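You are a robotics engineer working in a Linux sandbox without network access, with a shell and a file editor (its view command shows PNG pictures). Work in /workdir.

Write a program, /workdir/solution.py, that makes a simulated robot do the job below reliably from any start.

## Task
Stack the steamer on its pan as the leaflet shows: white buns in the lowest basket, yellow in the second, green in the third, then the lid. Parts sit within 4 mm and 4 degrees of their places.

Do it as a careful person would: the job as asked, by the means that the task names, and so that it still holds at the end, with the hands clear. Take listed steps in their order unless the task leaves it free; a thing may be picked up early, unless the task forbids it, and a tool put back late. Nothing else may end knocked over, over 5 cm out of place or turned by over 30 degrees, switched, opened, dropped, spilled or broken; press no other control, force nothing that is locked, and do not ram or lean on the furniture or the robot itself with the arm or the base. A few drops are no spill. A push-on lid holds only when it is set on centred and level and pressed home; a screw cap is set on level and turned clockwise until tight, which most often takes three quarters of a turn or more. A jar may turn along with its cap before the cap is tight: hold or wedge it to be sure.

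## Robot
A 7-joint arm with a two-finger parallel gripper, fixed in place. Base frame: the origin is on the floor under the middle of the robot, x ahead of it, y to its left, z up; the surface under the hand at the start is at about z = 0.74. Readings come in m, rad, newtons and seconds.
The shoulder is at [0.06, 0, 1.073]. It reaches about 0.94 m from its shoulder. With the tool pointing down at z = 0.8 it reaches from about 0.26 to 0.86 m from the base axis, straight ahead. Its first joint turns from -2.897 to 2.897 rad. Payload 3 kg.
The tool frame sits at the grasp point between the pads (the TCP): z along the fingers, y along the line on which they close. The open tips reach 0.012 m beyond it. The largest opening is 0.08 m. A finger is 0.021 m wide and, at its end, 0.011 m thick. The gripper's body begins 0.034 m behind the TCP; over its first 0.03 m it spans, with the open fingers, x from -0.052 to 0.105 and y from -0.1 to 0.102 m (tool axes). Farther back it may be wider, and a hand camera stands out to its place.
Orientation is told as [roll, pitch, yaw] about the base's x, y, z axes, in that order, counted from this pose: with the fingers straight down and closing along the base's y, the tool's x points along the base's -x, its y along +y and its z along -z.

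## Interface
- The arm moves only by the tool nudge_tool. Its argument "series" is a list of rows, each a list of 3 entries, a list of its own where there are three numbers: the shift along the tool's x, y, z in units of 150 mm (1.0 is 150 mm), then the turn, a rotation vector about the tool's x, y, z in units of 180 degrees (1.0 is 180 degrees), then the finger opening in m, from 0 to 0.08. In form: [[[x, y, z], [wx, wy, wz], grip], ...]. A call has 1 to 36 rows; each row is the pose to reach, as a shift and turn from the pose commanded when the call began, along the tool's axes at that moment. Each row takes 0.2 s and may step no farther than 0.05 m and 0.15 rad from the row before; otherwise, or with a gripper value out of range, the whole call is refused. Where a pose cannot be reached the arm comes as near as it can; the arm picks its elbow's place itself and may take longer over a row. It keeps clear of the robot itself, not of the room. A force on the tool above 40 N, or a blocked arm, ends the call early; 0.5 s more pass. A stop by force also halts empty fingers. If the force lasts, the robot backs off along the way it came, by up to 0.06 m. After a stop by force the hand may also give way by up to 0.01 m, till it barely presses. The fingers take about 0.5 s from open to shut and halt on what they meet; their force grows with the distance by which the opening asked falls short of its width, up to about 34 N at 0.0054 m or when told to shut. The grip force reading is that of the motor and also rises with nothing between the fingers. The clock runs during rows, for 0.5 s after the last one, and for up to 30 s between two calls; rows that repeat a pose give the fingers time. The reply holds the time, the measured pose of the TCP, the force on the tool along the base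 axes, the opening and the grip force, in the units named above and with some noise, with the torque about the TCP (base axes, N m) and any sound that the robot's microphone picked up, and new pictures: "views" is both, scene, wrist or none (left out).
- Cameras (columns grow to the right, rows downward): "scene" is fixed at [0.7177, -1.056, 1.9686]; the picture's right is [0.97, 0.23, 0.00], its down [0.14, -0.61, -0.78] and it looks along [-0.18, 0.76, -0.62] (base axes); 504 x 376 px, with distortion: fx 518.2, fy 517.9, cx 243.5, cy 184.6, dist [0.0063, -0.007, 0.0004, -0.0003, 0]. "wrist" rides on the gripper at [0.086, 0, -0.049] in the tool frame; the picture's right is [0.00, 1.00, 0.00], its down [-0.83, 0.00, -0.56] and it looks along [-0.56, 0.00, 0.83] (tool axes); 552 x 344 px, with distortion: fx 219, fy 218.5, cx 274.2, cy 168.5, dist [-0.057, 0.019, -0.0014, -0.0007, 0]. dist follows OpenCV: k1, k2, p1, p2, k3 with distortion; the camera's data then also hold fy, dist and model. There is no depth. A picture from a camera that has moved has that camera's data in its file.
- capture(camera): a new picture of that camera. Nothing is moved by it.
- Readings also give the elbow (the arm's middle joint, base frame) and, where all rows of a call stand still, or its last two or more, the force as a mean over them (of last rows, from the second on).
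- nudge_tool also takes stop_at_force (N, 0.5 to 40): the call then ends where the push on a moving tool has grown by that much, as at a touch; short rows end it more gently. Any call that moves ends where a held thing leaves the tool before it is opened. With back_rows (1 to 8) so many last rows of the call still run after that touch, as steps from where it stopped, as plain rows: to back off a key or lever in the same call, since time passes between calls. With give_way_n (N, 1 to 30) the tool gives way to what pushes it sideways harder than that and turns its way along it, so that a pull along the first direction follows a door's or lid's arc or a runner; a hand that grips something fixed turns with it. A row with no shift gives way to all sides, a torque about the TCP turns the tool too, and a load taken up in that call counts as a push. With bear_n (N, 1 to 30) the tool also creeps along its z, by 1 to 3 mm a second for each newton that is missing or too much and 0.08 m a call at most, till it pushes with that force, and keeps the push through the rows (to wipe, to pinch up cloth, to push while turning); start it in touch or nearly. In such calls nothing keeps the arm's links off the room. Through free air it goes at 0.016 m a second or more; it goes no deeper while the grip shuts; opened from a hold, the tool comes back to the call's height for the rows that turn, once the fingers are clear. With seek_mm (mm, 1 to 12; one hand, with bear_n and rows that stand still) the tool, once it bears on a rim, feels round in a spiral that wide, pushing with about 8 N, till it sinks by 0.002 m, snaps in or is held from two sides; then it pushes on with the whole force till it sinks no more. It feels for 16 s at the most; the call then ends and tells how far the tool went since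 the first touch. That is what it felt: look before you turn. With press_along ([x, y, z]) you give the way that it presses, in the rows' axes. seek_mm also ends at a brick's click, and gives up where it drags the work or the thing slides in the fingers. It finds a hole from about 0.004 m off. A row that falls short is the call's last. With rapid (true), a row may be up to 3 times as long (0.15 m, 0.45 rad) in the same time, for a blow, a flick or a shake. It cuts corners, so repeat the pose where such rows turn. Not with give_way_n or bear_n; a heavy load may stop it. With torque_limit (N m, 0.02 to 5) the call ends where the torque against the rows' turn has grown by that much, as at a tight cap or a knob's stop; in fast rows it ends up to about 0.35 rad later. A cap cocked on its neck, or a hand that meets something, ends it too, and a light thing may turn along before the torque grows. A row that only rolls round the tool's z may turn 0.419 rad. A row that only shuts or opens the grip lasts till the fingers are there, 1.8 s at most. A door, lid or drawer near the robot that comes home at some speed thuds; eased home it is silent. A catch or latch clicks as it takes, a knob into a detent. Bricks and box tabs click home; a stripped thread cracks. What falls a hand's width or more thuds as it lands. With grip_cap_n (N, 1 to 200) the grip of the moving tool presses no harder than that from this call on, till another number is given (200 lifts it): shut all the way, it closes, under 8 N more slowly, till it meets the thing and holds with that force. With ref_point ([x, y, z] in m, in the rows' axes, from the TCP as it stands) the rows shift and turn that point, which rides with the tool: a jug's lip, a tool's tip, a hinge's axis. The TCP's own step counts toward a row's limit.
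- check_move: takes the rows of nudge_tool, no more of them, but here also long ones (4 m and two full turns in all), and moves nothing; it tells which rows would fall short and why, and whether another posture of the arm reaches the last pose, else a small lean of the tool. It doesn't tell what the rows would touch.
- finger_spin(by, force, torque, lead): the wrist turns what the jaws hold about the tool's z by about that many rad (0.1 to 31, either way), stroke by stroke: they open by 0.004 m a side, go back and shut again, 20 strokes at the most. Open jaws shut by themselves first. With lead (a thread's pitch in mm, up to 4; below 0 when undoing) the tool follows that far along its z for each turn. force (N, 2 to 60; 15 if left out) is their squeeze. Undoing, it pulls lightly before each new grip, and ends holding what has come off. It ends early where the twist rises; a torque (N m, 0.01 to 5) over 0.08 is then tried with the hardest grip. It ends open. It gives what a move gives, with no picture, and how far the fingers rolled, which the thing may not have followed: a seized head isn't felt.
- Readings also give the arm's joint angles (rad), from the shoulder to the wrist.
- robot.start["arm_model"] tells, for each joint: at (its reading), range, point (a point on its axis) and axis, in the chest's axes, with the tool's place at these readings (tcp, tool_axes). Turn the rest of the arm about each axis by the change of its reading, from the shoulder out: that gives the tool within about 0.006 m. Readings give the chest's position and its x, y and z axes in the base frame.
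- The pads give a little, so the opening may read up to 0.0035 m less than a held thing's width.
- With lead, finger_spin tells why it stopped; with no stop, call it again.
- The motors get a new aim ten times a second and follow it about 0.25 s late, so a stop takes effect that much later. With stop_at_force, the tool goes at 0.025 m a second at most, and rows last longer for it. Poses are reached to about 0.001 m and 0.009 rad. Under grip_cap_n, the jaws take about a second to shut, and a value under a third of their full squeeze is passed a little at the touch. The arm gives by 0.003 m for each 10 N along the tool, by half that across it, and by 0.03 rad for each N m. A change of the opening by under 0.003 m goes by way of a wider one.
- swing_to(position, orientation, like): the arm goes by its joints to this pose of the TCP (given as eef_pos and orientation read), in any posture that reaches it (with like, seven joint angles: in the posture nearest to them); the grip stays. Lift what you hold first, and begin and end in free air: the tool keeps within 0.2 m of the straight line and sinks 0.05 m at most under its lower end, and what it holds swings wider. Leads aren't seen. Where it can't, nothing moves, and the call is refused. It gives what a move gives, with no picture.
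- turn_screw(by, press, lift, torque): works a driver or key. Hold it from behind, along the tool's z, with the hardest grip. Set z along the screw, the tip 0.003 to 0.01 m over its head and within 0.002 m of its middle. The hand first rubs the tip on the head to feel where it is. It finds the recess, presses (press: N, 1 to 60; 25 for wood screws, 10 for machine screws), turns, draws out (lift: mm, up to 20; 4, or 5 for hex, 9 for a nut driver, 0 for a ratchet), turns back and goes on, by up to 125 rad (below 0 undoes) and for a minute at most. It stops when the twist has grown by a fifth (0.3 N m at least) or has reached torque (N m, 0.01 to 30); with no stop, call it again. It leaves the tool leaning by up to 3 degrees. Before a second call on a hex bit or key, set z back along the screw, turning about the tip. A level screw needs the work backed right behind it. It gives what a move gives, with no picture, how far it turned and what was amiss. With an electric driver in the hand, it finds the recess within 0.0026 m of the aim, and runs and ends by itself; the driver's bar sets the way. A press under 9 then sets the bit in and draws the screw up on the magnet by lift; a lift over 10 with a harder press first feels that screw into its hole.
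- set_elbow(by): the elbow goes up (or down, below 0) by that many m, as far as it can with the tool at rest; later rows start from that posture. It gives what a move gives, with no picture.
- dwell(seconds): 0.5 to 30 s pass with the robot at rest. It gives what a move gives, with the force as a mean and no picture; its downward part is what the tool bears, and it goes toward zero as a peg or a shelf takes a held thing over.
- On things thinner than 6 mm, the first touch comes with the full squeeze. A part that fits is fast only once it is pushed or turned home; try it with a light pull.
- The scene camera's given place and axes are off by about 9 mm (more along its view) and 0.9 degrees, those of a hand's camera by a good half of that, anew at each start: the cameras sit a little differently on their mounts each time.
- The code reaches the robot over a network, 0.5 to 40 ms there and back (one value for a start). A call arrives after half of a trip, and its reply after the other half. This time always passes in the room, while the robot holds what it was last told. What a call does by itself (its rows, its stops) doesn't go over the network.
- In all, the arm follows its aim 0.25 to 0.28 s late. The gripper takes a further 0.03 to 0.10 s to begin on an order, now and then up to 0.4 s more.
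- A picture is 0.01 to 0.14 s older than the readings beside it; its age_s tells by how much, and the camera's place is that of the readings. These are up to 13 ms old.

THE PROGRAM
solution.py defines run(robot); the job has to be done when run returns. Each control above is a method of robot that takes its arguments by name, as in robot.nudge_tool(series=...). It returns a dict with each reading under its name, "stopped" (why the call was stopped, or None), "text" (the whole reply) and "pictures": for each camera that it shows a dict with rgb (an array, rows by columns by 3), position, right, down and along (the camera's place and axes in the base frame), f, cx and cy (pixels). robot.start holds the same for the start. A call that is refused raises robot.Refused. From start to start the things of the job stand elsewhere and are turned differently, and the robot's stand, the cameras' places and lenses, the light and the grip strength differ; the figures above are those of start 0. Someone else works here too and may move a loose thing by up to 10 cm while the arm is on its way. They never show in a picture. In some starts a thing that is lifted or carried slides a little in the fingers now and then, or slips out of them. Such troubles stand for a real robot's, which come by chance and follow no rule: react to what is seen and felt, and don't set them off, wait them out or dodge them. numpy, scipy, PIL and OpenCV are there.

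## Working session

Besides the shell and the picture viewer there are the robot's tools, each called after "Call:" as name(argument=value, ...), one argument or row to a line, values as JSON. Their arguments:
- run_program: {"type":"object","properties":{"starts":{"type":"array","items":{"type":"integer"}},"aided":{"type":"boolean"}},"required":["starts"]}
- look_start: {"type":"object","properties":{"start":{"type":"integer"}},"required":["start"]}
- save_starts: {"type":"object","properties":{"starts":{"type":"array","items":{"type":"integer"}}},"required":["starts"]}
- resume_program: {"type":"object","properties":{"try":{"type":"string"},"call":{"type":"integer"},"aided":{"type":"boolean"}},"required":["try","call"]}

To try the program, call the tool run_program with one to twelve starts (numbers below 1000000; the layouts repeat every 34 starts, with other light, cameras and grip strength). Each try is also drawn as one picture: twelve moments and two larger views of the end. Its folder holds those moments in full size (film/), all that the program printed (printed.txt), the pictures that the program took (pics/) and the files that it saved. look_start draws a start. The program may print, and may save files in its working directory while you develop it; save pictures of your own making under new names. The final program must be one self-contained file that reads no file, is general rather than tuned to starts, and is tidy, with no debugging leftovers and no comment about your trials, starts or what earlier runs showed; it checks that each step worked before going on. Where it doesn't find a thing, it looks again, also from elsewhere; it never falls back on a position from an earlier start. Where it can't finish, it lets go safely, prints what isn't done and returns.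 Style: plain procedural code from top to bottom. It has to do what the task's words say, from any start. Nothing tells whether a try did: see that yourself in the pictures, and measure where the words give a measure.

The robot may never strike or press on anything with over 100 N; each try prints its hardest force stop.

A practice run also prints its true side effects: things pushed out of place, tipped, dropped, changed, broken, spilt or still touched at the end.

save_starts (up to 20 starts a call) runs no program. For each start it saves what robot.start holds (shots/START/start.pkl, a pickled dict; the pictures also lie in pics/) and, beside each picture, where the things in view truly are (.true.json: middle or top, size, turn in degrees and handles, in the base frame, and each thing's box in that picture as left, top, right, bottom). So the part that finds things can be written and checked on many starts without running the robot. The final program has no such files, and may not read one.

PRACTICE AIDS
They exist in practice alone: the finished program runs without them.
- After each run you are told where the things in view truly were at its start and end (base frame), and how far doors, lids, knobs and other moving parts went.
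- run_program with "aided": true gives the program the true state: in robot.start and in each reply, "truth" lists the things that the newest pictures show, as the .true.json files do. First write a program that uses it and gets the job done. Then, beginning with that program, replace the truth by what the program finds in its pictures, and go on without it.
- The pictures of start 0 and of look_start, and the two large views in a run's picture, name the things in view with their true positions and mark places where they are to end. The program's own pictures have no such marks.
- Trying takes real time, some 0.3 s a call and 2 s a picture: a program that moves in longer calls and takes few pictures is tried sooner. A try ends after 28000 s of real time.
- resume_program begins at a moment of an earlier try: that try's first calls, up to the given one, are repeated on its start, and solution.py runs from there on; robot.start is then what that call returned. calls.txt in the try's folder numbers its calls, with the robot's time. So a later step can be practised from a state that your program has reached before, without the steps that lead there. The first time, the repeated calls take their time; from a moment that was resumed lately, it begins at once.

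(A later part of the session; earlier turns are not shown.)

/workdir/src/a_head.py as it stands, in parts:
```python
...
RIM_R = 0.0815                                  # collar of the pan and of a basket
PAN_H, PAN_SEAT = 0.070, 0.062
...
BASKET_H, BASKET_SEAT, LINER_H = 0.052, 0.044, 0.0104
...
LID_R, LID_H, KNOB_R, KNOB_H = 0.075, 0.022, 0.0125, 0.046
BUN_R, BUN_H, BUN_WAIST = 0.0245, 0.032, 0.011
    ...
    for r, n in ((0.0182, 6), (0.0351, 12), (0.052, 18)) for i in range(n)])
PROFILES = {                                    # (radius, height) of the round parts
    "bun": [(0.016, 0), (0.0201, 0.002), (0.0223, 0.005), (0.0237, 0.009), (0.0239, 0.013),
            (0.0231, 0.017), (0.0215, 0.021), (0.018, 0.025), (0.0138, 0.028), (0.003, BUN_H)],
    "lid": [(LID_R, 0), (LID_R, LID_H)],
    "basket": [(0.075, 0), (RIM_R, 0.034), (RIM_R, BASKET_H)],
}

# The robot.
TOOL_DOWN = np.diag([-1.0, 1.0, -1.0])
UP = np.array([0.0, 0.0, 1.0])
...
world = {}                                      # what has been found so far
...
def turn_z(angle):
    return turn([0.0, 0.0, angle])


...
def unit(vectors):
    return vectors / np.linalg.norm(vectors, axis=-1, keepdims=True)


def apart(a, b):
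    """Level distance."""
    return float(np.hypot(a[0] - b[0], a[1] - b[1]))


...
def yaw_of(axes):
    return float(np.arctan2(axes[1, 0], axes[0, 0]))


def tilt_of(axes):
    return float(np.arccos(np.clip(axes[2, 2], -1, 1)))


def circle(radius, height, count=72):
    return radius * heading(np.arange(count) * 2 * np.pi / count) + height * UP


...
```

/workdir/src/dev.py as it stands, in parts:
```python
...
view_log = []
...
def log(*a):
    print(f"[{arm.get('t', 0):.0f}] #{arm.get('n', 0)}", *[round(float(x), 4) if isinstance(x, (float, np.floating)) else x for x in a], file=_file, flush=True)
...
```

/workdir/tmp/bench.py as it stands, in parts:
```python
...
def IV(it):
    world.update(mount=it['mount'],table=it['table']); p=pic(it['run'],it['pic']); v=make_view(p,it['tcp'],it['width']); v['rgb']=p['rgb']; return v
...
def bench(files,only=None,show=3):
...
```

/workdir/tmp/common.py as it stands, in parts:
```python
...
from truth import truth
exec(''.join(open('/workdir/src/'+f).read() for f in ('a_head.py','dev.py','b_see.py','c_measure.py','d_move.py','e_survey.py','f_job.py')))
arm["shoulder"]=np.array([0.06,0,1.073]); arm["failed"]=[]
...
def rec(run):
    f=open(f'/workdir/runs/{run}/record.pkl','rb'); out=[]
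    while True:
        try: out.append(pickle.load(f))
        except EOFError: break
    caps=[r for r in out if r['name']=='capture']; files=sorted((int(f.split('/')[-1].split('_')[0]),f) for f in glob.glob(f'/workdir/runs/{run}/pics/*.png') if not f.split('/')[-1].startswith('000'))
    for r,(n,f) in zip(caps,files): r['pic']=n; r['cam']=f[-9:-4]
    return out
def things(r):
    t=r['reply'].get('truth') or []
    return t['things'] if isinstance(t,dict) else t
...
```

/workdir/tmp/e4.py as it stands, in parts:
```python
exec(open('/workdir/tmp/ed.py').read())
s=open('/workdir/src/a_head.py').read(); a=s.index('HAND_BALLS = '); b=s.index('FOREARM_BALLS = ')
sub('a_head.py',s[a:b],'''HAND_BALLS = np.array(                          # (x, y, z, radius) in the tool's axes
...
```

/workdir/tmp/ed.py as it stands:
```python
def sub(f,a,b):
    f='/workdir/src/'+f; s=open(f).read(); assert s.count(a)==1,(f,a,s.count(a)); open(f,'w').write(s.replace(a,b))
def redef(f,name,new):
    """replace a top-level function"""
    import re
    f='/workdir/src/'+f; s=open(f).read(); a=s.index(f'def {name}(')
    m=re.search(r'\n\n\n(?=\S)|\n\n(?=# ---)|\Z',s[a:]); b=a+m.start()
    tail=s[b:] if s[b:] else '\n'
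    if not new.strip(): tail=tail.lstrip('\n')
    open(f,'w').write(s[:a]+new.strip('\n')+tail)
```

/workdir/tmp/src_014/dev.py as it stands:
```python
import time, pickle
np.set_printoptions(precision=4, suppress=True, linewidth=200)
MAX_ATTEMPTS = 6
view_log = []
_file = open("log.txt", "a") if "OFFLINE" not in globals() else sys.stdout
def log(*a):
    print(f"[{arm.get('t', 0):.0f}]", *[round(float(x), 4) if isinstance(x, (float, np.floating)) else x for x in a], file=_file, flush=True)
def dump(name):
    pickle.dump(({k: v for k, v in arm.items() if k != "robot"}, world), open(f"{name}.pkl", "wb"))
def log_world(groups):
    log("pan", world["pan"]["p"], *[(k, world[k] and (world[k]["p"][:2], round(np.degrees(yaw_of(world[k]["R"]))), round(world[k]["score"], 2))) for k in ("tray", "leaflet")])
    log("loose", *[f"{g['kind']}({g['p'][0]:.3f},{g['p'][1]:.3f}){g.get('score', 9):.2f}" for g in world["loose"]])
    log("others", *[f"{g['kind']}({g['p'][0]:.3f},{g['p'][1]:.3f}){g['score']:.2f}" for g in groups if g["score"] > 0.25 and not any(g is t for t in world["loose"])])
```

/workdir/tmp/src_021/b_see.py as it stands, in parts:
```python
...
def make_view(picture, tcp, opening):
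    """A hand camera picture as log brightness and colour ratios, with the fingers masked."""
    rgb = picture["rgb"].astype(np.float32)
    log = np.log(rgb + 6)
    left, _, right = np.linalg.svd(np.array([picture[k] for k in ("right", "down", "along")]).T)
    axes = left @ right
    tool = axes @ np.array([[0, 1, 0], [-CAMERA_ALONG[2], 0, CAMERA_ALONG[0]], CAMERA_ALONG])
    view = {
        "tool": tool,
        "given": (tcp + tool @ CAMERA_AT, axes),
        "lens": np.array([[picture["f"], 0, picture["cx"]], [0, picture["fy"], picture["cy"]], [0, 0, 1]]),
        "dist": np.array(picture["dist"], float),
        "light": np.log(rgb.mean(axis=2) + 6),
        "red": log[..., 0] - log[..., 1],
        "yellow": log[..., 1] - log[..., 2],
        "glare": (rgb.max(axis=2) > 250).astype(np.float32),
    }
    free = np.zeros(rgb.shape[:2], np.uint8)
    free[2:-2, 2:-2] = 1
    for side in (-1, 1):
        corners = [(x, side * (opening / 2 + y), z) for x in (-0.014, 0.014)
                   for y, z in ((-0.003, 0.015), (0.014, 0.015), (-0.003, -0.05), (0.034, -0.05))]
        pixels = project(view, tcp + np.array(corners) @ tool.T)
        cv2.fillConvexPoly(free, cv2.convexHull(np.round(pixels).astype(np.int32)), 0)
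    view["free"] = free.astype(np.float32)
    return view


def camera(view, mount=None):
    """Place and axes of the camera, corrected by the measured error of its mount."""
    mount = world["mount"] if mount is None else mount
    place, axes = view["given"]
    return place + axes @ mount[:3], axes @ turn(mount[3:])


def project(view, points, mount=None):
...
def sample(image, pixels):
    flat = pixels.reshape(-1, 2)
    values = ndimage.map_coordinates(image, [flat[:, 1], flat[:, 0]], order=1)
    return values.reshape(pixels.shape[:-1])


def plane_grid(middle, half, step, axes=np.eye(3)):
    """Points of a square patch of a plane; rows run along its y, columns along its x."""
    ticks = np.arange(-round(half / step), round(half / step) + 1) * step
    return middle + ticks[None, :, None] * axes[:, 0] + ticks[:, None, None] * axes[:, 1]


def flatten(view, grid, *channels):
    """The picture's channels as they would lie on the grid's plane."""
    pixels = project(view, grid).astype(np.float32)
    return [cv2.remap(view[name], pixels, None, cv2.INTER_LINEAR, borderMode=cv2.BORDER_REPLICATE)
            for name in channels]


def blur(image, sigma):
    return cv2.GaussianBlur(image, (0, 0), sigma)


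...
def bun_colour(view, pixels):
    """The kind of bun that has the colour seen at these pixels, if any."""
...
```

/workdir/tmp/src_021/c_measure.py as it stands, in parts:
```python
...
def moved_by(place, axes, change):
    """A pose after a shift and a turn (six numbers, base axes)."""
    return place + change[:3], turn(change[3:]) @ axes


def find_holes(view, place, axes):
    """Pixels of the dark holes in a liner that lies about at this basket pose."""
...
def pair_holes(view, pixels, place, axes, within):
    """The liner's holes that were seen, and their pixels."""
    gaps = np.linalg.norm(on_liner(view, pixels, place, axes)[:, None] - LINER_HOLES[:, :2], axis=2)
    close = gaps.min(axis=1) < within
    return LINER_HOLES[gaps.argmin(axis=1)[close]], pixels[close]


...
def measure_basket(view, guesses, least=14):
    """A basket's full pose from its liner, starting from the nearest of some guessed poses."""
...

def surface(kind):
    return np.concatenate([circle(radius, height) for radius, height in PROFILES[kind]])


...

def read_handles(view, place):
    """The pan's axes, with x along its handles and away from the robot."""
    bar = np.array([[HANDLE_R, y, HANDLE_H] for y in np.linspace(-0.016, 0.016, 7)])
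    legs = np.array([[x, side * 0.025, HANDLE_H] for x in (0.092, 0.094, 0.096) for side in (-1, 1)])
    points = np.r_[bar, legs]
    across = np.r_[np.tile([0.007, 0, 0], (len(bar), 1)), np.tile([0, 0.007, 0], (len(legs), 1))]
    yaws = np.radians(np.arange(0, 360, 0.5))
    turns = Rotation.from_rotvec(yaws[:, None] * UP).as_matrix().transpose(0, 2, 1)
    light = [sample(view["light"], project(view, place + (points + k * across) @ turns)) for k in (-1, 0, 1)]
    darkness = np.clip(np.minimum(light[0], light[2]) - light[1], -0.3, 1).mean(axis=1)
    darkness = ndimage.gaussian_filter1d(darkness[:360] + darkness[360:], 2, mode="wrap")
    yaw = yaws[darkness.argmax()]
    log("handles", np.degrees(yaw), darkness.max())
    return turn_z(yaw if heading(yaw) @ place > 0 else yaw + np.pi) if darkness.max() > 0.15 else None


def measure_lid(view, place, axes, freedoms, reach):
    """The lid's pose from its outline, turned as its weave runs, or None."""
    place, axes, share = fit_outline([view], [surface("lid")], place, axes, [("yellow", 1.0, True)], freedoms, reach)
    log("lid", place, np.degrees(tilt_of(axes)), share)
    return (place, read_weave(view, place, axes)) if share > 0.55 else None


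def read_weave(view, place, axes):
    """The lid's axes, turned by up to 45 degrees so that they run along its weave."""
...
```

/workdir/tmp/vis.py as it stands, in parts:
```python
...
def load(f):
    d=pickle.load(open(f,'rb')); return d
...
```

```bash
cd /workdir && cat > tmp/t27.py <<'E'
exec(open('/workdir/tmp/bench.py').read())
prof=np.array(PROFILES['bun'])[4:][::-1]
rs=np.arange(.003,.0225,.001); hs=np.interp(rs,prof[:,0],prof[:,1])
S=np.array([circle(r,h,96) for r,h in zip(rs,hs)])
items=[i for i in pickle.load(open('tmp/ds1.pkl','rb')) if i['kind']=='inspect' and i['run']>'022']
acc=[];rad=[]
for it in items[::2]:
    v=IV(it)
    for p in it['buns']:
        best=None
        for d in itertools.product(np.arange(-2,2.1,.5)/1000,repeat=2):
            U=sample(v['light'],project(v,p+[*d,0]+S))
            z=((U-U.mean(1,keepdims=True))*np.exp(-12j*np.arange(96)*2*np.pi/96)).mean(1)
            s=np.abs(z[3:14]).sum()
            if best is None or s>best[0]: best=(s,z,d,U.mean(1))
        z=best[1]; ref=z[6:12].sum(); acc.append(z*np.conj(ref)/abs(ref)); rad.append(best[3]-best[3][5:10].mean())
A=np.array(acc)
for r,a,m,sd in zip(rs,A.mean(0),np.mean(rad,0),np.std(rad,0)): print(f'{r:.3f} amp {abs(a):.4f} phase {np.angle(a):.2f}  mean {m:.3f} {sd:.3f}')
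E
python3 tmp/t27.py
```

```text
0.003 amp 0.0004 phase 1.85  mean 0.091 0.035
0.004 amp 0.0013 phase 1.62  mean 0.084 0.030
0.005 amp 0.0047 phase 1.52  mean 0.027 0.036
0.006 amp 0.0072 phase 1.25  mean -0.007 0.035
0.007 amp 0.0075 phase 0.98  mean -0.004 0.018
0.008 amp 0.0076 phase 0.81  mean 0.006 0.009
0.009 amp 0.0075 phase 0.66  mean 0.008 0.005
0.010 amp 0.0072 phase 0.42  mean 0.004 0.002
0.011 amp 0.0076 phase 0.16  mean -0.003 0.005
0.012 amp 0.0087 phase -0.07  mean -0.016 0.009
0.013 amp 0.0099 phase -0.28  mean -0.034 0.016
0.014 amp 0.0110 phase -0.52  mean -0.059 0.023
0.015 amp 0.0125 phase -0.76  mean -0.088 0.026
0.016 amp 0.0142 phase -0.99  mean -0.120 0.028
0.017 amp 0.0154 phase -1.21  mean -0.157 0.030
0.018 amp 0.0161 phase -1.48  mean -0.203 0.033
0.019 amp 0.0177 phase -1.78  mean -0.249 0.034
0.020 amp 0.0209 phase -2.01  mean -0.304 0.036
0.021 amp 0.0223 phase -2.17  mean -0.365 0.042
0.022 amp 0.0181 phase -2.34  mean -0.408 0.057
```

```bash
cd /workdir && cat > tmp/b1.py <<'E'
exec(open('/workdir/tmp/bench.py').read())
prof=np.array(PROFILES['bun'])[4:][::-1]
rs=np.arange(.007,.0211,.002); hs=np.interp(rs,prof[:,0],prof[:,1])
TH=np.arange(48)*2*np.pi/48
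S=np.array([circle(r,h,48)@turn_z(19.8*r).T for r,h in zip(rs,hs)])
N=unit((S-[0,0,.012])/[.024**2,.024**2,.02**2])
def pleats(v,places,axes):
    pts=S@axes.T
    mid=places.mean(0)
    w=((N@axes.T)*unit(camera(v)[0]-mid-pts)).sum(-1)>0.25
    px=project(v,places[:,None,None]+pts)
    U=sample(v['light'],px)
    D=np.tanh((U-(np.roll(U,2,-1)+np.roll(U,-2,-1))/2)/0.04)*w*(sample(v['free'],px)>.5)
    z=np.abs((D*np.exp(-12j*TH)).sum((1,2)))
    return z/np.sqrt(w.sum()*((D*D).sum((1,2))+0.02*w.sum()))
def METHOD(it,v,start,F,reach):
    axes=it.get('axes',np.eye(3))
    for step,half in ((.0015,reach),(.0003,.0012)):
        t=np.arange(-half,half+1e-9,step); P=start+np.array(list(itertools.product(t,t)))@F[:,:3]
        s=pleats(v,P,axes); start=P[s.argmax()]
    return start,s.max()
if __name__=='__main__': bench(['tmp/ds1.pkl'])
E
OMP_NUM_THREADS=1 python3 tmp/b1.py
```

```text
('grip', 'green') 21 bias [ 0.1 -1. ] err 50/90/max [1.5 3.2 4.5] score min [0.3] med [0.39] [('022_start0', 299, 4.5), ('022_start0', 297, 3.5), ('022_start36', 835, 3.2)]
('grip', 'white') 14 bias [-0.1 -0.4] err 50/90/max [0.9 1.6 9.6] score min [0.23] med [0.45] [('022_start36', 302, 9.6)]
('grip', 'yellow') 16 bias [-0.1 -0.6] err 50/90/max [1.4 2.2 2.5] score min [0.16] med [0.41] [('022_start46', 292, 2.5), ('022_start38', 201, 2.4), ('022_start38', 203, 2.1)]
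('grip/paper', 'white') 1 bias [ 0.7 -2.3] err 50/90/max [2.4 2.4 2.4] score min [0.39] med [0.39] [('022_start36', 361, 2.4)]
('grip/tray', 'green') 4 bias [ 1.2 -2.2] err 50/90/max [2.7 4.3 4.5] score min [0.31] med [0.36] [('022_start36', 790, 4.5), ('022_start36', 792, 3.8)]
('grip/tray', 'white') 10 bias [-0.  -0.8] err 50/90/max [1.3 2.2 3.2] score min [0.35] med [0.38] [('022_start36', 381, 3.2), ('022_start36', 383, 2.1)]
('grip/tray', 'yellow') 15 bias [ 0.  -0.8] err 50/90/max [1.3 2.7 3.3] score min [0.33] med [0.4] [('022_start36', 470, 3.3), ('022_start0', 222, 2.8), ('022_start46', 178, 2.6)]
('held', 'green') 29 bias [1.4 1.2] err 50/90/max [2.1 4.5 8.5] score min [0.18] med [0.33] [('022_start46', 375, 8.5), ('022_start36', 822, 5.4), ('022_start0', 308, 5.1)]
('held', 'white') 126 bias [ 1.  -0.2] err 50/90/max [1.6 3.4 8.6] score min [0.19] med [0.33] [('022_start36', 334, 8.6), ('022_start38', 88, 6.6), ('022_start46', 64, 5.7)]
('held', 'yellow') 34 bias [1.3 0. ] err 50/90/max [1.6 4.  8.1] score min [0.18] med [0.31] [('022_start46', 217, 8.1), ('022_start36', 515, 4.3), ('022_start36', 478, 4.3)]
('inspect', 'green') 36 bias [-0.3 -0.5] err 50/90/max [0.9 1.4 2.2] score min [0.41] med [0.52] [('022_start55', 369, 2.2)]
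   NEG ('inspect', 'green') 72 score med [0.22] max [0.31] [('022_start55', 294), ('022_start55', 320)]
('inspect', 'white') 204 bias [-0.1 -0.7] err 50/90/max [1.1 1.8 2.4] score min [0.32] med [0.49] [('016_start31', 131, 2.4), ('016_start31', 161, 2.1), ('022_start55', 98, 2.1)]
   NEG ('inspect', 'white') 390 score med [0.21] max [0.29] [('016_start21', 209), ('016_start21', 147)]
('inspect', 'yellow') 75 bias [-0.  -0.7] err 50/90/max [1.  1.8 2.4] score min [0.36] med [0.52] [('022_start36', 571, 2.4), ('022_start36', 503, 2.2)]
   NEG ('inspect', 'yellow') 135 score med [0.21] max [0.28] [('022_start36', 467), ('022_start55', 232)]
39s
```

```bash
cd /workdir && cat > tmp/t28.py <<'E'
exec(open('/workdir/tmp/common.py').read())
for d in sorted(glob.glob('runs/0[12]*/record.pkl')):
    run=d.split('/')[1]; R=rec(run); last=None; seq=[]; out=[]
    for r in R:
        if r['name']=='nudge_tool' and r['by'][1]=='set_grip' and r['args']['series'][0][2]==0:
            if seq: out.append(seq)
            p=np.array(r['reply']['eef_pos']); A=Rotation.from_euler('xyz',r['reply']['orientation']).as_matrix()@TOOL_DOWN
            T=[t for t in (last or []) if ('bun' in t['name'] and 'tray' not in t['name'] or 'basket' in t['name'] or 'lid' in t['name'])]
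            seq=[]
            if T:
                t=min(T,key=lambda t:abs(apart(t['centre'],p)-(.074 if 'basket' in t['name'] else 0))+abs(t['centre'][2]-p[2]))
                seq=[t['name'],r['n'],(np.array(t['centre'])-p)@A]
        if r['name']=='capture' and r['cam']=='wrist':
            last=things(r)
            if r['arm']['held'] and seq and 'photo' in r['by']:
                T=[t for t in last if t['name']==seq[0]]
                if T:
                    c=min(((np.array(t['centre'])-r['arm']['p'])@r['arm']['R'] for t in T),key=lambda c:np.linalg.norm(c-seq[2]))
                    seq.append(c)
    out.append(seq)
    for s in out:
        if len(s)>3 and max(np.abs((c-s[2])[[0,2]]).max() for c in s[3:])>.002: print(run,s[0],s[1],*[((c-s[2])*1000).round(1) for c in s[3:]])
    print(run,len(out))
E
python3 tmp/t28.py
```

```text
016_start0 4
016_start1 steamer basket 41 [-3.  -2.2  0.5] [-3.6 -2.3 -0.1]
016_start1 5
016_start12 1
016_start2 1
016_start21 1
016_start31 steamer basket 39 [-2.1 -1.1  0.6] [-2.1 -1.5  0.3]
016_start31 6
016_start4 5
016_start9 steamer basket 42 [-2.1 -1.8 -0.2] [-2.4 -0.9 -0.2]
016_start9 4
021_start0 steamer basket 45 [ 2.7 -0.3  0.1]
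021_start0 steamer basket 124 [-2.1  0.8  0.7] [-1.9  0.2  0.8]
021_start0 7
021_start31 5
021_start36 4
021_start38 4
021_start46 steamer basket 43 [ 3.1 -1.2  0.7] [ 3.  -1.  -0.3]
021_start46 4
021_start55 steamer basket 46 [-2.9 -1.3 -0.2] [-3.1 -1.4 -0.1]
021_start55 6
022_start0 steamer basket 167 [ 0.7 -1.2  0.6] [ 1.8 -1.4  9. ]
022_start0 16
022_start31 1
022_start36 steamer basket 38 [-2.8 -0.3 -0.1] [-2.2 -0.8  0.4] [-2.8 -0.8  0.3] [-2.5 -0.4  0.8]
022_start36 steamer basket 138 [-2.  -2.5  0.3] [-2.4 -1.7  0.3] [-2.4 -1.8 -0.3] [-1.9 -1.8  5.8]
022_start36 steamer basket 203 [-2.2 -1.8 -0.3] [-2.6 -2.   0.7] [-2.9 -2.4  0.8] [-3.3 -1.4  3.4]
022_start36 steamer basket 268 [ 2.  -2.8  0.1] [ 1.8 -2.1  0.3]
022_start36 steamer basket 439 [ 2.2 -1.7  0.5] [ 2.2 -0.9  0.5]
022_start36 steamer basket 599 [ 2.3 -0.4  0.5] [ 3.  -0.8 -0.1]
022_start36 steamer basket 643 [ 2.  -0.6  0.1] [ 2.3 -0.7  0.6]
022_start36 steamer basket 687 [-3.  -1.2  0.2] [-3.1 -1.6  0.3] [-2.7 -1.  -0.6] [-2.7 -1.8  0.5]
022_start36 steamer basket 758 [ 1.9 -1.  -0.2] [ 2.2 -1.4  0.3]
022_start36 28
022_start38 9
022_start46 yellow bun 245 [-0.1  0.4 -0.7] [0.3 0.3 4. ]
022_start46 steamer basket 324 [0.6 0.6 0.6] [0.3 0.4 3.9]
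022_start46 16
022_start55 steamer basket 44 [-1.9 -0.6 -0.1] [-2.3 -0.5 -0.2]
022_start55 16
023_start36 1
023_start55 1
```

```bash
cd /workdir && cat > tmp/t29.py <<'E'
exec(open('/workdir/tmp/bench.py').read())
items=[i for i in pickle.load(open('tmp/ds1.pkl','rb')) if i['run']>'021' and (i['colour']!='white' or i['kind']=='grip')]
items=[i for i in items if not (i['run']=='022_start46' and 200<i['n']<260)]
rows=[]
normals=circle(1,0,72)[:,:2]; off=np.arange(-24,25)/4
for it in items:
    v=IV(it); rgb=v['rgb'].astype(np.float32); ch=rgb.mean(2) if it['colour']=='white' else rgb[...,1]-rgb[...,2]
    axes=it.get('axes',np.eye(3))
    for p in it['buns']:
        S=surface('bun'); px=project(v,p+S@axes.T); o=(px@normals.T).argmax(0)
        ac=px[o][:,None]+off[:,None]*normals[:,None]
        val=sample(ch,ac); d=-ndimage.gaussian_filter1d(val,3,axis=1,order=1,mode='nearest'); top=d.argmax(1)
        ok=(sample(v['free'],ac).min(1)>.99)&(d.max(1)*16/np.abs(val).max(1)>.35)&(top>0)&(top<48)
        for k in np.where(ok)[0]:
            P=p+S[o[k]]@axes.T; eye=camera(v)[0]
            J=np.array([(project(v,P+1e-4*e)-px[o[k]])@normals[k] for e in np.eye(3)])/1e-4
            n=axes.T@unit(J)
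            rows.append((n[2],off[top[k]]/np.linalg.norm(J)*1000,{'grip':0,'held':1,'inspect':2}[it['kind']]))
R=np.array(rows); ang=np.degrees(np.arcsin(R[:,0]))
for a in range(-70,70,10):
    s=(ang>=a)&(ang<a+10)
    print(a+5,*[f'{np.median(R[s&(R[:,2]==k),1]):6.2f}({(s&(R[:,2]==k)).sum():4d})' if (s&(R[:,2]==k)).sum()>5 else ' '*12 for k in range(3)])
E
python3 tmp/t29.py
```

```text
-65                                       
-55                0.72(  73)             
-45                0.83( 230)             
-35   0.68( 143)   0.70( 379)             
-25   0.64( 668)   0.60( 271)   0.00(  12)
-15   0.64( 804)   0.61( 111)   0.00( 662)
-5   0.34( 637)   0.21(  53)  -0.16(1390)
5   0.17( 630)   0.35(  13)  -0.34(1992)
15   0.00( 666)               -0.42(2130)
25  -0.34( 618)   0.05(  42)  -0.53(1197)
35  -0.52( 893)               -0.82( 519)
45  -0.56( 466)  -0.62( 101)             
55  -1.28(  18)  -0.55( 301)             
65               -0.56( 298)             
```

```bash
cd /workdir && cat >> tmp/t29.py <<'E'
prof=np.array(PROFILES['bun']); phi=np.radians(ang)
sup=lambda pr,phi:(pr[:,0]*np.cos(phi)[:,None]+pr[:,1]*np.sin(phi)[:,None]).max(1)
target=sup(prof,phi)*1000+R[:,1]
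W=np.where(R[:,2]==2,.4,1)
hs=np.array([0,.0015,.004,.007,.011,.015,.019,.023,.0265,.0295])
def f(x): return np.r_[W*(sup(np.c_[x/1000,hs],phi)*1000-target),3*np.diff(x,2)[1:]*0.1]
x0=np.array([17.5,20.5,22.6,23.6,24,23.3,21.8,19,15.2,9])
fit=least_squares(f,x0,loss='soft_l1',f_scale=.4); print(np.c_[fit.x/1000,hs].round(4).tolist())
res=target-sup(np.c_[fit.x/1000,hs],phi)*1000
print([round(float(np.median(res[(ang>=a)&(ang<a+10)])),2) for a in range(-60,70,10)])
E
python3 tmp/t29.py | tail -2
```

```text
[[0.0175, 0.0], [0.0207, 0.0015], [0.0224, 0.004], [0.0237, 0.007], [0.0239, 0.011], [0.0234, 0.015], [0.0221, 0.019], [0.0192, 0.023], [0.0152, 0.0265], [0.0095, 0.0295]]
[-0.05, 0.04, 0.03, 0.03, -0.16, -0.16, -0.13, -0.15, -0.12, -0.0, -0.07, -0.06, -0.08]
```

```bash
cd /workdir && cp -r src tmp/src_023 && cat > tmp/e1.py <<'E'
exec(open('/workdir/tmp/ed.py').read())
s=open('/workdir/src/a_head.py').read()
a=s.index('PROFILES = {'); b=s.index('# The robot.')
s=s[:a]+'''BUN_PROFILE = np.array([                        # (radius, height)
    (0.0175, 0), (0.0207, 0.0015), (0.0224, 0.004), (0.0237, 0.007), (0.0239, 0.011), (0.0234, 0.015),
    (0.0221, 0.019), (0.0192, 0.023), (0.0152, 0.0265), (0.0095, 0.0295), (0.004, 0.031)])
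PLEATS, PLEAT_TWIST = 12, 20.0                  # on a bun's top; the twist is in rad for each m of radius
TINTS = {"white": (1 / 3, 1 / 3, 1 / 3), "yellow": (0.5, 0.5, -1), "green": (-0.8, 1.6, -0.8)}

'''+s[b:]
open('/workdir/src/a_head.py','w').write(s)
sub('b_see.py','''        "tool": tool,
''','''        "tool": tool,
        "rgb": rgb,
''')
s=open('/workdir/src/c_measure.py').read()
a=s.index('def surface('); b=s.index('def read_handles(')
s=s[:a]+'''def edges_in(view, tint, signed=True):
    """The picture's edges: how fast a tint fades along the columns and rows, and whether the sign counts."""
    bright = ndimage.maximum_filter(view["rgb"].mean(axis=2), 9) + 6
    rows, columns = np.gradient(blur(view["rgb"] @ np.float32(TINTS[tint]), 0.7))
    free = ndimage.minimum_filter(view["free"], 3)
    return -columns * free / bright, -rows * free / bright, signed


def edge_strength(edges, pixels, normals):
    strength = sample(edges[0], pixels) * normals[..., 0] + sample(edges[1], pixels) * normals[..., 1]
    return strength if edges[2] else np.abs(strength)


def outline(view, shapes, place, axes):
    """The points of some shapes that lie on their outlines in the picture, and the normals there."""
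    normals = circle(1, 0)[:, :2]
    points = [shape[(project(view, place + shape @ axes.T) @ normals.T).argmax(axis=0)] for shape in shapes]
    return np.concatenate(points), np.tile(normals, (len(shapes), 1))


def outline_score(view, edges, shapes, places, axes):
    """How well the outlines lie on edges at each of the places, up to 1."""
    points, normals = outline(view, shapes, places.mean(axis=0), axes)
    pixels = project(view, places[:, None] + points @ axes.T)
    return np.tanh(edge_strength(edges, pixels, normals) / 0.04).mean(axis=1)


def fit_outline(view, edges, shapes, place, axes, freedoms=np.eye(6)[:2]):
    """Refine a pose on the edges nearby: (place, axes, share of the outline that fits).

    Each freedom is a shift and a turn, six numbers.
    """
    share = 0.0
    for half in (10, 7):
        offsets = np.arange(-half, half + 1) / 4
        points, normals = outline(view, shapes, place, axes)
        pixels = project(view, place + points @ axes.T)
        beside = np.array([-1.5, 0, 1.5])[:, None, None, None] * (normals[:, None, ::-1] * [1, -1])
        across = pixels[:, None] + offsets[:, None] * normals[:, None]
        strength = edge_strength(edges, across + beside, normals[:, None]).mean(axis=0)
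        top = strength.argmax(axis=1)
        free = sample(view["free"], across).min(axis=1) > 0.99
        clear = free & (top > 0) & (top < 2 * half) & (strength.max(axis=1) > 0.008)
        if clear.sum() < 12:
            return place, axes, 0.0
        aim = ((pixels * normals).sum(axis=1) + offsets[top])[clear]

        def errors(amounts):
            p, R = moved_by(place, axes, amounts @ freedoms)
            misses = (project(view, p + points[clear] @ R.T) * normals[clear]).sum(axis=1) - aim
            return np.r_[misses, amounts @ freedoms * [100, 100, 100, 5, 5, 5]]

        fit = least_squares(errors, np.zeros(len(freedoms)), loss="cauchy", f_scale=0.8, x_scale=0.01, max_nfev=25)
        place, axes = moved_by(place, axes, fit.x @ freedoms)
        share = np.sum(np.abs(fit.fun[:-6]) < 1.2) / free.sum()
    return place, axes, share


def find_outline(view, edges, shapes, place, axes, reach, freedoms=np.eye(6)[:2]):
    """Search along the first two freedoms, then fit along all."""
    places = plane_grid(place, reach, 0.001, freedoms[:2, :3].T).reshape(-1, 3)
    return fit_outline(view, edges, shapes, places[outline_score(view, edges, shapes, places, axes).argmax()], axes, freedoms)


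def pleat_score(view, places):
    """How clearly the pleats of an upright bun show at each of the places, up to about 0.6."""
    radii = np.arange(0.007, 0.0211, 0.002)
    heights = np.interp(radii, *BUN_PROFILE[:3:-1].T)
    points = np.array([circle(r, h, 4 * PLEATS) @ turn_z(PLEAT_TWIST * r).T for r, h in zip(radii, heights)])
    facing = (unit(points - BUN_WAIST * UP) * unit(camera(view)[0] - places.mean(axis=0) - points)).sum(axis=-1) > 0.25
    pixels = project(view, places[:, None, None] + points)
    light = sample(view["light"], pixels)
    ripple = np.tanh((light - (np.roll(light, 2, -1) + np.roll(light, -2, -1)) / 2) / 0.04)
    ripple *= facing * (sample(view["free"], pixels) > 0.5)
    in_step = np.abs((ripple * 1j ** np.arange(4 * PLEATS)).sum(axis=(1, 2)))
    return in_step / np.sqrt(facing.sum() * ((ripple ** 2).sum(axis=(1, 2)) + 0.02 * facing.sum()))


def bun_shape(upright):
    return [np.concatenate([circle(radius, height if upright else BUN_H - height) for radius, height in BUN_PROFILE])]


def measure_bun(view, colour, places, upright=True):
    """The bun that lies best at one of the places: (place of its underside, how well it fits, its pleats)."""
    edges = edges_in(view, colour, signed=colour != "white" or places[0, 2] < world["table"] + 0.008)
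    score = outline_score(view, edges, bun_shape(upright), places, np.eye(3))
    if upright and not edges[2]:
        score += PW * pleat_score(view, places)
    place, _, share = fit_outline(view, edges, bun_shape(upright), places[score.argmax()], np.eye(3))
    if bun_colour(view, project(view, place + circle(0.011, BUN_H / 2, 16))) != colour:
        share = 0.0
    return place, share, pleat_score(view, plane_grid(place, 0.002, 0.001).reshape(-1, 3)).max()


def measure_pan(view, place, reach):
    """The pan's place from its rim, or None."""
    rims = [circle(RIM_R, PAN_H, 144), circle(0.0775, PAN_H, 144)]
    place, _, share = find_outline(view, edges_in(view, "white", signed=False), rims, place, np.eye(3), reach)
    log("pan", place, share)
    return place if share > 0.4 else None


'''+s[b:]
open('/workdir/src/c_measure.py','w').write(s)
redef('c_measure.py','measure_lid','''
def measure_lid(view, place, axes, reach, freedoms=np.eye(6)[:2]):
    """The lid's pose from its outline, turned as its weave runs, or None."""
    shape = [np.r_[circle(LID_R, 0), circle(LID_R, LID_H)]]
    place, axes, share = find_outline(view, edges_in(view, "yellow"), shape, place, axes, reach, freedoms)
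    log("lid", place, np.degrees(tilt_of(axes)), share)
    return (place, read_weave(view, place, axes)) if share > 0.55 else None
''')
E
python3 tmp/e1.py; cat > tmp/b2.py <<'E'
exec(open('/workdir/tmp/bench.py').read())
PW=float(sys.argv[1])
def METHOD(it,v,start,F,reach):
    P=plane_grid(start,reach,.001).reshape(-1,3)
    q,s,pl=measure_bun(v,it['colour'],P); return q,(s,pl)
if __name__=='__main__': bench(['tmp/ds1.pkl'],lambda i:i['kind']!='held' and (len(sys.argv)<3 or (i['kind'],i['colour'])==('inspect','white')))
E
OMP_NUM_THREADS=1 python3 tmp/b2.py 1; OMP_NUM_THREADS=1 python3 tmp/b2.py 2 w
```

```text
('grip', 'green') 21 bias [-0.1  0.3] err 50/90/max [0.5 1.1 1.4] score min [0.97 0.32] med [1.   0.39] []
('grip', 'white') 14 bias [-0.1  0.3] err 50/90/max [0.5 1.2 1.4] score min [0.89 0.23] med [0.97 0.44] []
('grip', 'yellow') 16 bias [-0.3 -0.1] err 50/90/max [0.6 4.3 8. ] score min [0.33 0.1 ] med [1.  0.4] [('022_start46', 207, 8.0), ('022_start46', 211, 7.3)]
('grip/paper', 'white') 1 bias [ 0.2 -0.8] err 50/90/max [0.8 0.8 0.8] score min [0.72 0.37] med [0.72 0.37] []
('grip/tray', 'green') 4 bias [ 0.3 -0.3] err 50/90/max [0.6 1.9 2.3] score min [0.94 0.32] med [1.   0.38] [('022_start36', 790, 2.3)]
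('grip/tray', 'white') 10 bias [-0.1  0.3] err 50/90/max [0.6 0.9 1.4] score min [0.9  0.33] med [0.98 0.38] []
('grip/tray', 'yellow') 15 bias [-0.2  0.1] err 50/90/max [0.5 0.8 1. ] score min [0.92 0.33] med [1.   0.38] []
('inspect', 'green') 36 bias [-0.1  0.1] err 50/90/max [0.6 1.1 1.5] score min [0.67 0.39] med [0.99 0.52] []
   NEG ('inspect', 'green') 72 score med [0.   0.15] max [0.28 0.24] [('022_start0', 366), ('022_start46', 363)]
('inspect', 'white') 204 bias [-0.  -0.2] err 50/90/max [0.7 1.3 2.4] score min [0.4 0.3] med [0.72 0.48] [('021_start55', 219, 2.4), ('021_start55', 211, 2.3)]
   NEG ('inspect', 'white') 390 score med [0.39 0.16] max [0.58 0.25] [('016_start31', 107), ('022_start36', 347)]
('inspect', 'yellow') 75 bias [-0.2 -0.1] err 50/90/max [0.5 1.  1.3] score min [0.72 0.35] med [0.94 0.49] []
   NEG ('inspect', 'yellow') 135 score med [0.   0.13] max [0.29 0.25] [('022_start36', 528), ('022_start46', 311)]
78s
('inspect', 'white') 204 bias [-0.  -0.2] err 50/90/max [0.7 1.3 2.4] score min [0.32 0.3 ] med [0.72 0.48] [('021_start55', 219, 2.4), ('021_start55', 211, 2.3)]
   NEG ('inspect', 'white') 390 score med [0.36 0.18] max [0.58 0.29] [('016_start31', 107), ('022_start36', 347)]
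60s
```

```bash
cd /workdir && grep -H "seen" runs/0[12]*/log.txt | python3 -c "
import sys,re
for l in sys.stdin:
    m=re.search(r'moved \[([^\]]*)\]',l)
    if m:
        d=[float(x) for x in m.group(1).split()]
        if max(map(abs,d))>0.009: print(l.strip()[:150])
"; grep -H "not where it was" runs/*/log.txt | cut -c1-120; cat tmp/t9.py | head -20
```

```text
runs/014_start31/log.txt:[367] seen yellow [ 0.8932 -0.0013  0.7445] moved [-0.0008 -0.0093  0.    ] [0.6]
runs/022_start36/log.txt:[627] #381 seen white [0.585  0.57   0.7445] moved [-0.0086  0.0109  0.    ] [1]
runs/022_start36/log.txt:[768] #470 seen yellow [0.489  0.573  0.7445] moved [-0.0067  0.0115  0.    ] [1]
runs/022_start36/log.txt:[823] #507 seen yellow [0.6    0.418  0.7445] moved [-0.0021  0.0128  0.    ] [1]
runs/022_start36/log.txt:[874] #542 seen yellow [0.685  0.537  0.7405] moved [-0.0029  0.0178  0.    ] [1]
runs/022_start36/log.txt:[1359] #835 seen green [0.451  0.668  0.7405] moved [-0.0098  0.0127  0.    ] [1]
runs/022_start36/log.txt:[1396] #859 seen green [0.625  0.318  0.7405] moved [0.0004 0.0112 0.    ] [1]
runs/014_start0/log.txt:[475] TROUBLE the yellow bun is not where it was
runs/014_start0/log.txt:[652] TROUBLE the yellow bun is not where it was
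runs/014_start0/log.txt:[692] TROUBLE the yellow bun is not where it was
runs/014_start1/log.txt:[136] TROUBLE the stack is not where it was
runs/014_start4/log.txt:[455] TROUBLE the yellow bun is not where it was
runs/014_start9/log.txt:[824] TROUBLE the stack is not where it was
runs/016_start1/log.txt:[123] #74 TROUBLE the stack is not where it was
runs/021_start31/log.txt:[74] #31 TROUBLE the yellow bun is not where it was
runs/022_start36/log.txt:[668] #408 TROUBLE the basket is not where it was
runs/022_start36/log.txt:[914] #567 TROUBLE the basket is not where it was
exec(open('tmp/common.py').read())
# shifts of the stacked baskets and the pan, from the truth
for run in sys.argv[1:]:
    last={}; print(run); calls=[]
    for r in rec(run):
        if r['name']!='capture':
            if r['reply'].get('stopped'): calls.append(f"{r['n']}:{r['by'][1]}/{r['by'][2]}F{np.round(r['reply']['contact_force'],0)}")
            continue
        T=things(r); pan=[t for t in T if t['name']=='steamer pan']
        if not r['world']['pan']: continue
        for t in T:
            if t['name'] in('steamer pan','steamer basket','woven lid') and apart(t['centre'],r['world']['pan']['p'])<.02 and any(abs(t['centre'][2]-z)<.002 for z in (.775,.828,.872,.916,.957)):
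                k=round(t['centre'][2],2); v=np.array([*t['centre'][:2],t['yaw']/1000])
                if k in last and np.abs(v-last[k]).max()>.0005: print('  ',r['n'],k,np.round((v-last[k])*1000),calls[-3:])
                last[k]=v
        calls=[]
```

```bash
cd /workdir && cat > tmp/e1.py <<'E'
exec(open('/workdir/tmp/ed.py').read())
redef('c_measure.py','measure_bun','''
def fit_bun(view, colour, places, upright):
    """The bun that lies best at one of the places: (place of its underside, share of its outline that fits)."""
    shape = [np.concatenate([circle(radius, height if upright else BUN_H - height) for radius, height in BUN_PROFILE])]
    faint = colour == "white" and places[0, 2] > world["table"] + 0.008
    edges = edges_in(view, colour, signed=not faint)
    score = outline_score(view, edges, shape, places, np.eye(3))
    if faint and upright:
        score += pleat_score(view, places)
    place, _, share = fit_outline(view, edges, shape, places[score.argmax()], np.eye(3))
    return place, share if bun_colour(view, project(view, place + circle(0.011, BUN_H / 2, 16))) == colour else 0.0


def measure_bun(view, colour, places):
    """A bun at one of the places, as its place and whether it is upright, or None."""
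    place, share = fit_bun(view, colour, places, upright=True)
    pleats = pleat_score(view, patch(place, 0.002)).max()
    view_log.append((round(float(share), 2), round(float(pleats), 2)))
    if share > 0.85 or (share > 0.3 and pleats > 0.27):
        return place, True
    other_place, other_share = fit_bun(view, colour, places, upright=False)
    view_log[-1] += (round(float(other_share), 2),)
    if max(share, other_share) < 0.55:
        return None
    return (place, True) if share > other_share else (other_place, False)


def buns_in(view, basket, colour):
    """The buns that lie in a basket, as measure_bun gives them. No hole of the liner shows where one lies."""
    holes = pair_holes(view, find_holes(view, basket["p"], basket["R"]), basket["p"], basket["R"], 0.0015)[1]
    places = patch(basket["p"] + LINER_H * UP, 0.045)
    middles = project(view, places + BUN_WAIST * UP)
    size = 0.8 * BUN_R * view["lens"][0, 0] / np.linalg.norm(places - camera(view)[0], axis=1)
    covered = (np.linalg.norm(middles[:, None] - holes, axis=2) < size[:, None]).sum(axis=1) == 0
    places = places[covered & (np.linalg.norm((places - basket["p"])[:, :2], axis=1) < 0.045)]
    buns = []
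    while len(places) and (bun := measure_bun(view, colour, places)):
        buns.append(bun)
        places = places[np.linalg.norm(places - bun[0], axis=1) > 0.042]
    return buns
''')
sub('b_see.py','''def flatten(''','''def patch(middle, half, axes=np.eye(3)):
    """Places to try, a millimetre apart."""
    return plane_grid(middle, half, 0.001, axes).reshape(-1, 3)


def flatten(''')
sub('c_measure.py','plane_grid(place, reach, 0.001, freedoms[:2, :3].T).reshape(-1, 3)','patch(place, reach, freedoms[:2, :3].T)')
E
python3 tmp/e1.py; cat > tmp/b3.py <<'E'
exec(open('/workdir/tmp/bench.py').read())
def one(it):
    v=IV(it); top={'p':it['top'][0],'R':it['top'][1]}
    pose=measure_basket(v,[it['top']],least=8)
    if pose is None: return (it,None,0)
    top={'p':np.r_[pose[0][:2],it['top'][0][2]],'R':turn_z(yaw_of(pose[1]))}
    view_log.clear(); t0=time.time()
    return it,buns_in(v,top,it['colour']),list(view_log),time.time()-t0
items=[i for f in sys.argv[1:] for i in pickle.load(open(f,'rb')) if i['kind']=='inspect']
with multiprocessing.Pool(2) as pool: res=pool.map(one,items)
E=collections.defaultdict(list)
for it,b,vl,*t in res:
    if b is None: print('no basket',it['run'],it['n']); continue
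    e=[min([apart(p,q) for q,u in b if u],default=1)*1000 for p in it['buns']]
    E[it['colour']]+=e
    if len(b)!=len(it['buns']) or max(e,default=0)>2: print(it['run'],it['n'],it['colour'],len(it['buns']),len(b),np.round(e,1),vl)
for c in E: print(c,np.percentile(E[c],[50,90,99,100]).round(1))
print('time',np.percentile([r[3] for r in res if r[1] is not None],[50,100]))
E
OMP_NUM_THREADS=1 python3 tmp/b3.py tmp/ds1.pkl
```

```text
021_start38 227 white 3 3 [2.  0.7 1.3] [(0.82, 0.5), (0.81, 0.44), (0.5, 0.54)]
021_start55 211 white 3 3 [2.3 0.7 0.6] [(0.82, 0.44), (0.43, 0.5), (0.65, 0.51)]
021_start55 215 white 3 3 [2.3 1.  0.7] [(0.46, 0.51), (0.82, 0.43), (0.69, 0.52)]
022_start36 415 white 3 3 [1.8 0.9 2.1] [(0.65, 0.47), (0.58, 0.43), (0.53, 0.48)]
022_start46 123 white 3 3 [0.5 2.2 0.9] [(0.72, 0.54), (0.54, 0.55), (0.65, 0.52)]
022_start55 145 white 3 3 [2.2 1.1 0.1] [(0.83, 0.43), (0.54, 0.47), (0.67, 0.57)]
white [0.7 1.3 2.2 2.3]
yellow [0.5 1.  1.3 1.3]
green [0.6 1.1 1.4 1.5]
time [0.2941 1.9575]
```

```bash
cd /workdir && cat > tmp/b4.py <<'E'
exec(open('/workdir/tmp/bench.py').read())
def one(it):
    v=IV(it); out=[]
    shape = [np.concatenate([circle(radius, height) for radius, height in BUN_PROFILE])]
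    for p in it['buns']:
        P=patch(p+[.0012,-.0007,0],.006)
        a,sh=fit_bun(v,'white',P,True)
        Q=plane_grid(a,.003,.0004).reshape(-1,3); ps=pleat_score(v,Q); b=Q[ps.argmax()]
        os_=outline_score(v,edges_in(v,'white',False),shape,Q,np.eye(3)); c=Q[(ps+os_).argmax()]
        os2=outline_score(v,edges_in(v,'white',True),shape,Q,np.eye(3)); d=Q[(ps+os2).argmax()]; e=Q[(2*ps+os_).argmax()]; f=Q[(2*ps+os_+os2).argmax()]
        out.append([(x-p)[:2]*1000 for x in (a,b,(a+b)/2,c,d,e,f)])
    return out
items=[i for f in sys.argv[1:] for i in pickle.load(open(f,'rb')) if i['kind']=='inspect' and i['colour']=='white']
with multiprocessing.Pool(2) as pool: res=np.array([x for o in pool.map(one,items) for x in o])
for k,n in enumerate('outline pleat mean sum signedsum 2p+o all'.split()): print(n,res[:,k].mean(0).round(2),np.percentile(np.linalg.norm(res[:,k],axis=1),[50,90,99,100]).round(2))
E
OMP_NUM_THREADS=1 python3 tmp/b4.py tmp/ds1.pkl
```

```text
outline [-0.04 -0.15] [0.68 1.44 2.28 2.35]
pleat [-0.19 -0.65] [1.08 1.68 1.99 2.46]
mean [-0.12 -0.4 ] [0.82 1.32 1.95 2.  ]
sum [-0.13 -0.58] [1.08 1.67 1.93 2.08]
signedsum [-0.27  0.05] [1.16 2.19 3.95 4.46]
2p+o [-0.16 -0.63] [1.07 1.67 1.97 2.08]
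all [-0.19 -0.26] [1.05 1.6  2.09 3.14]
```

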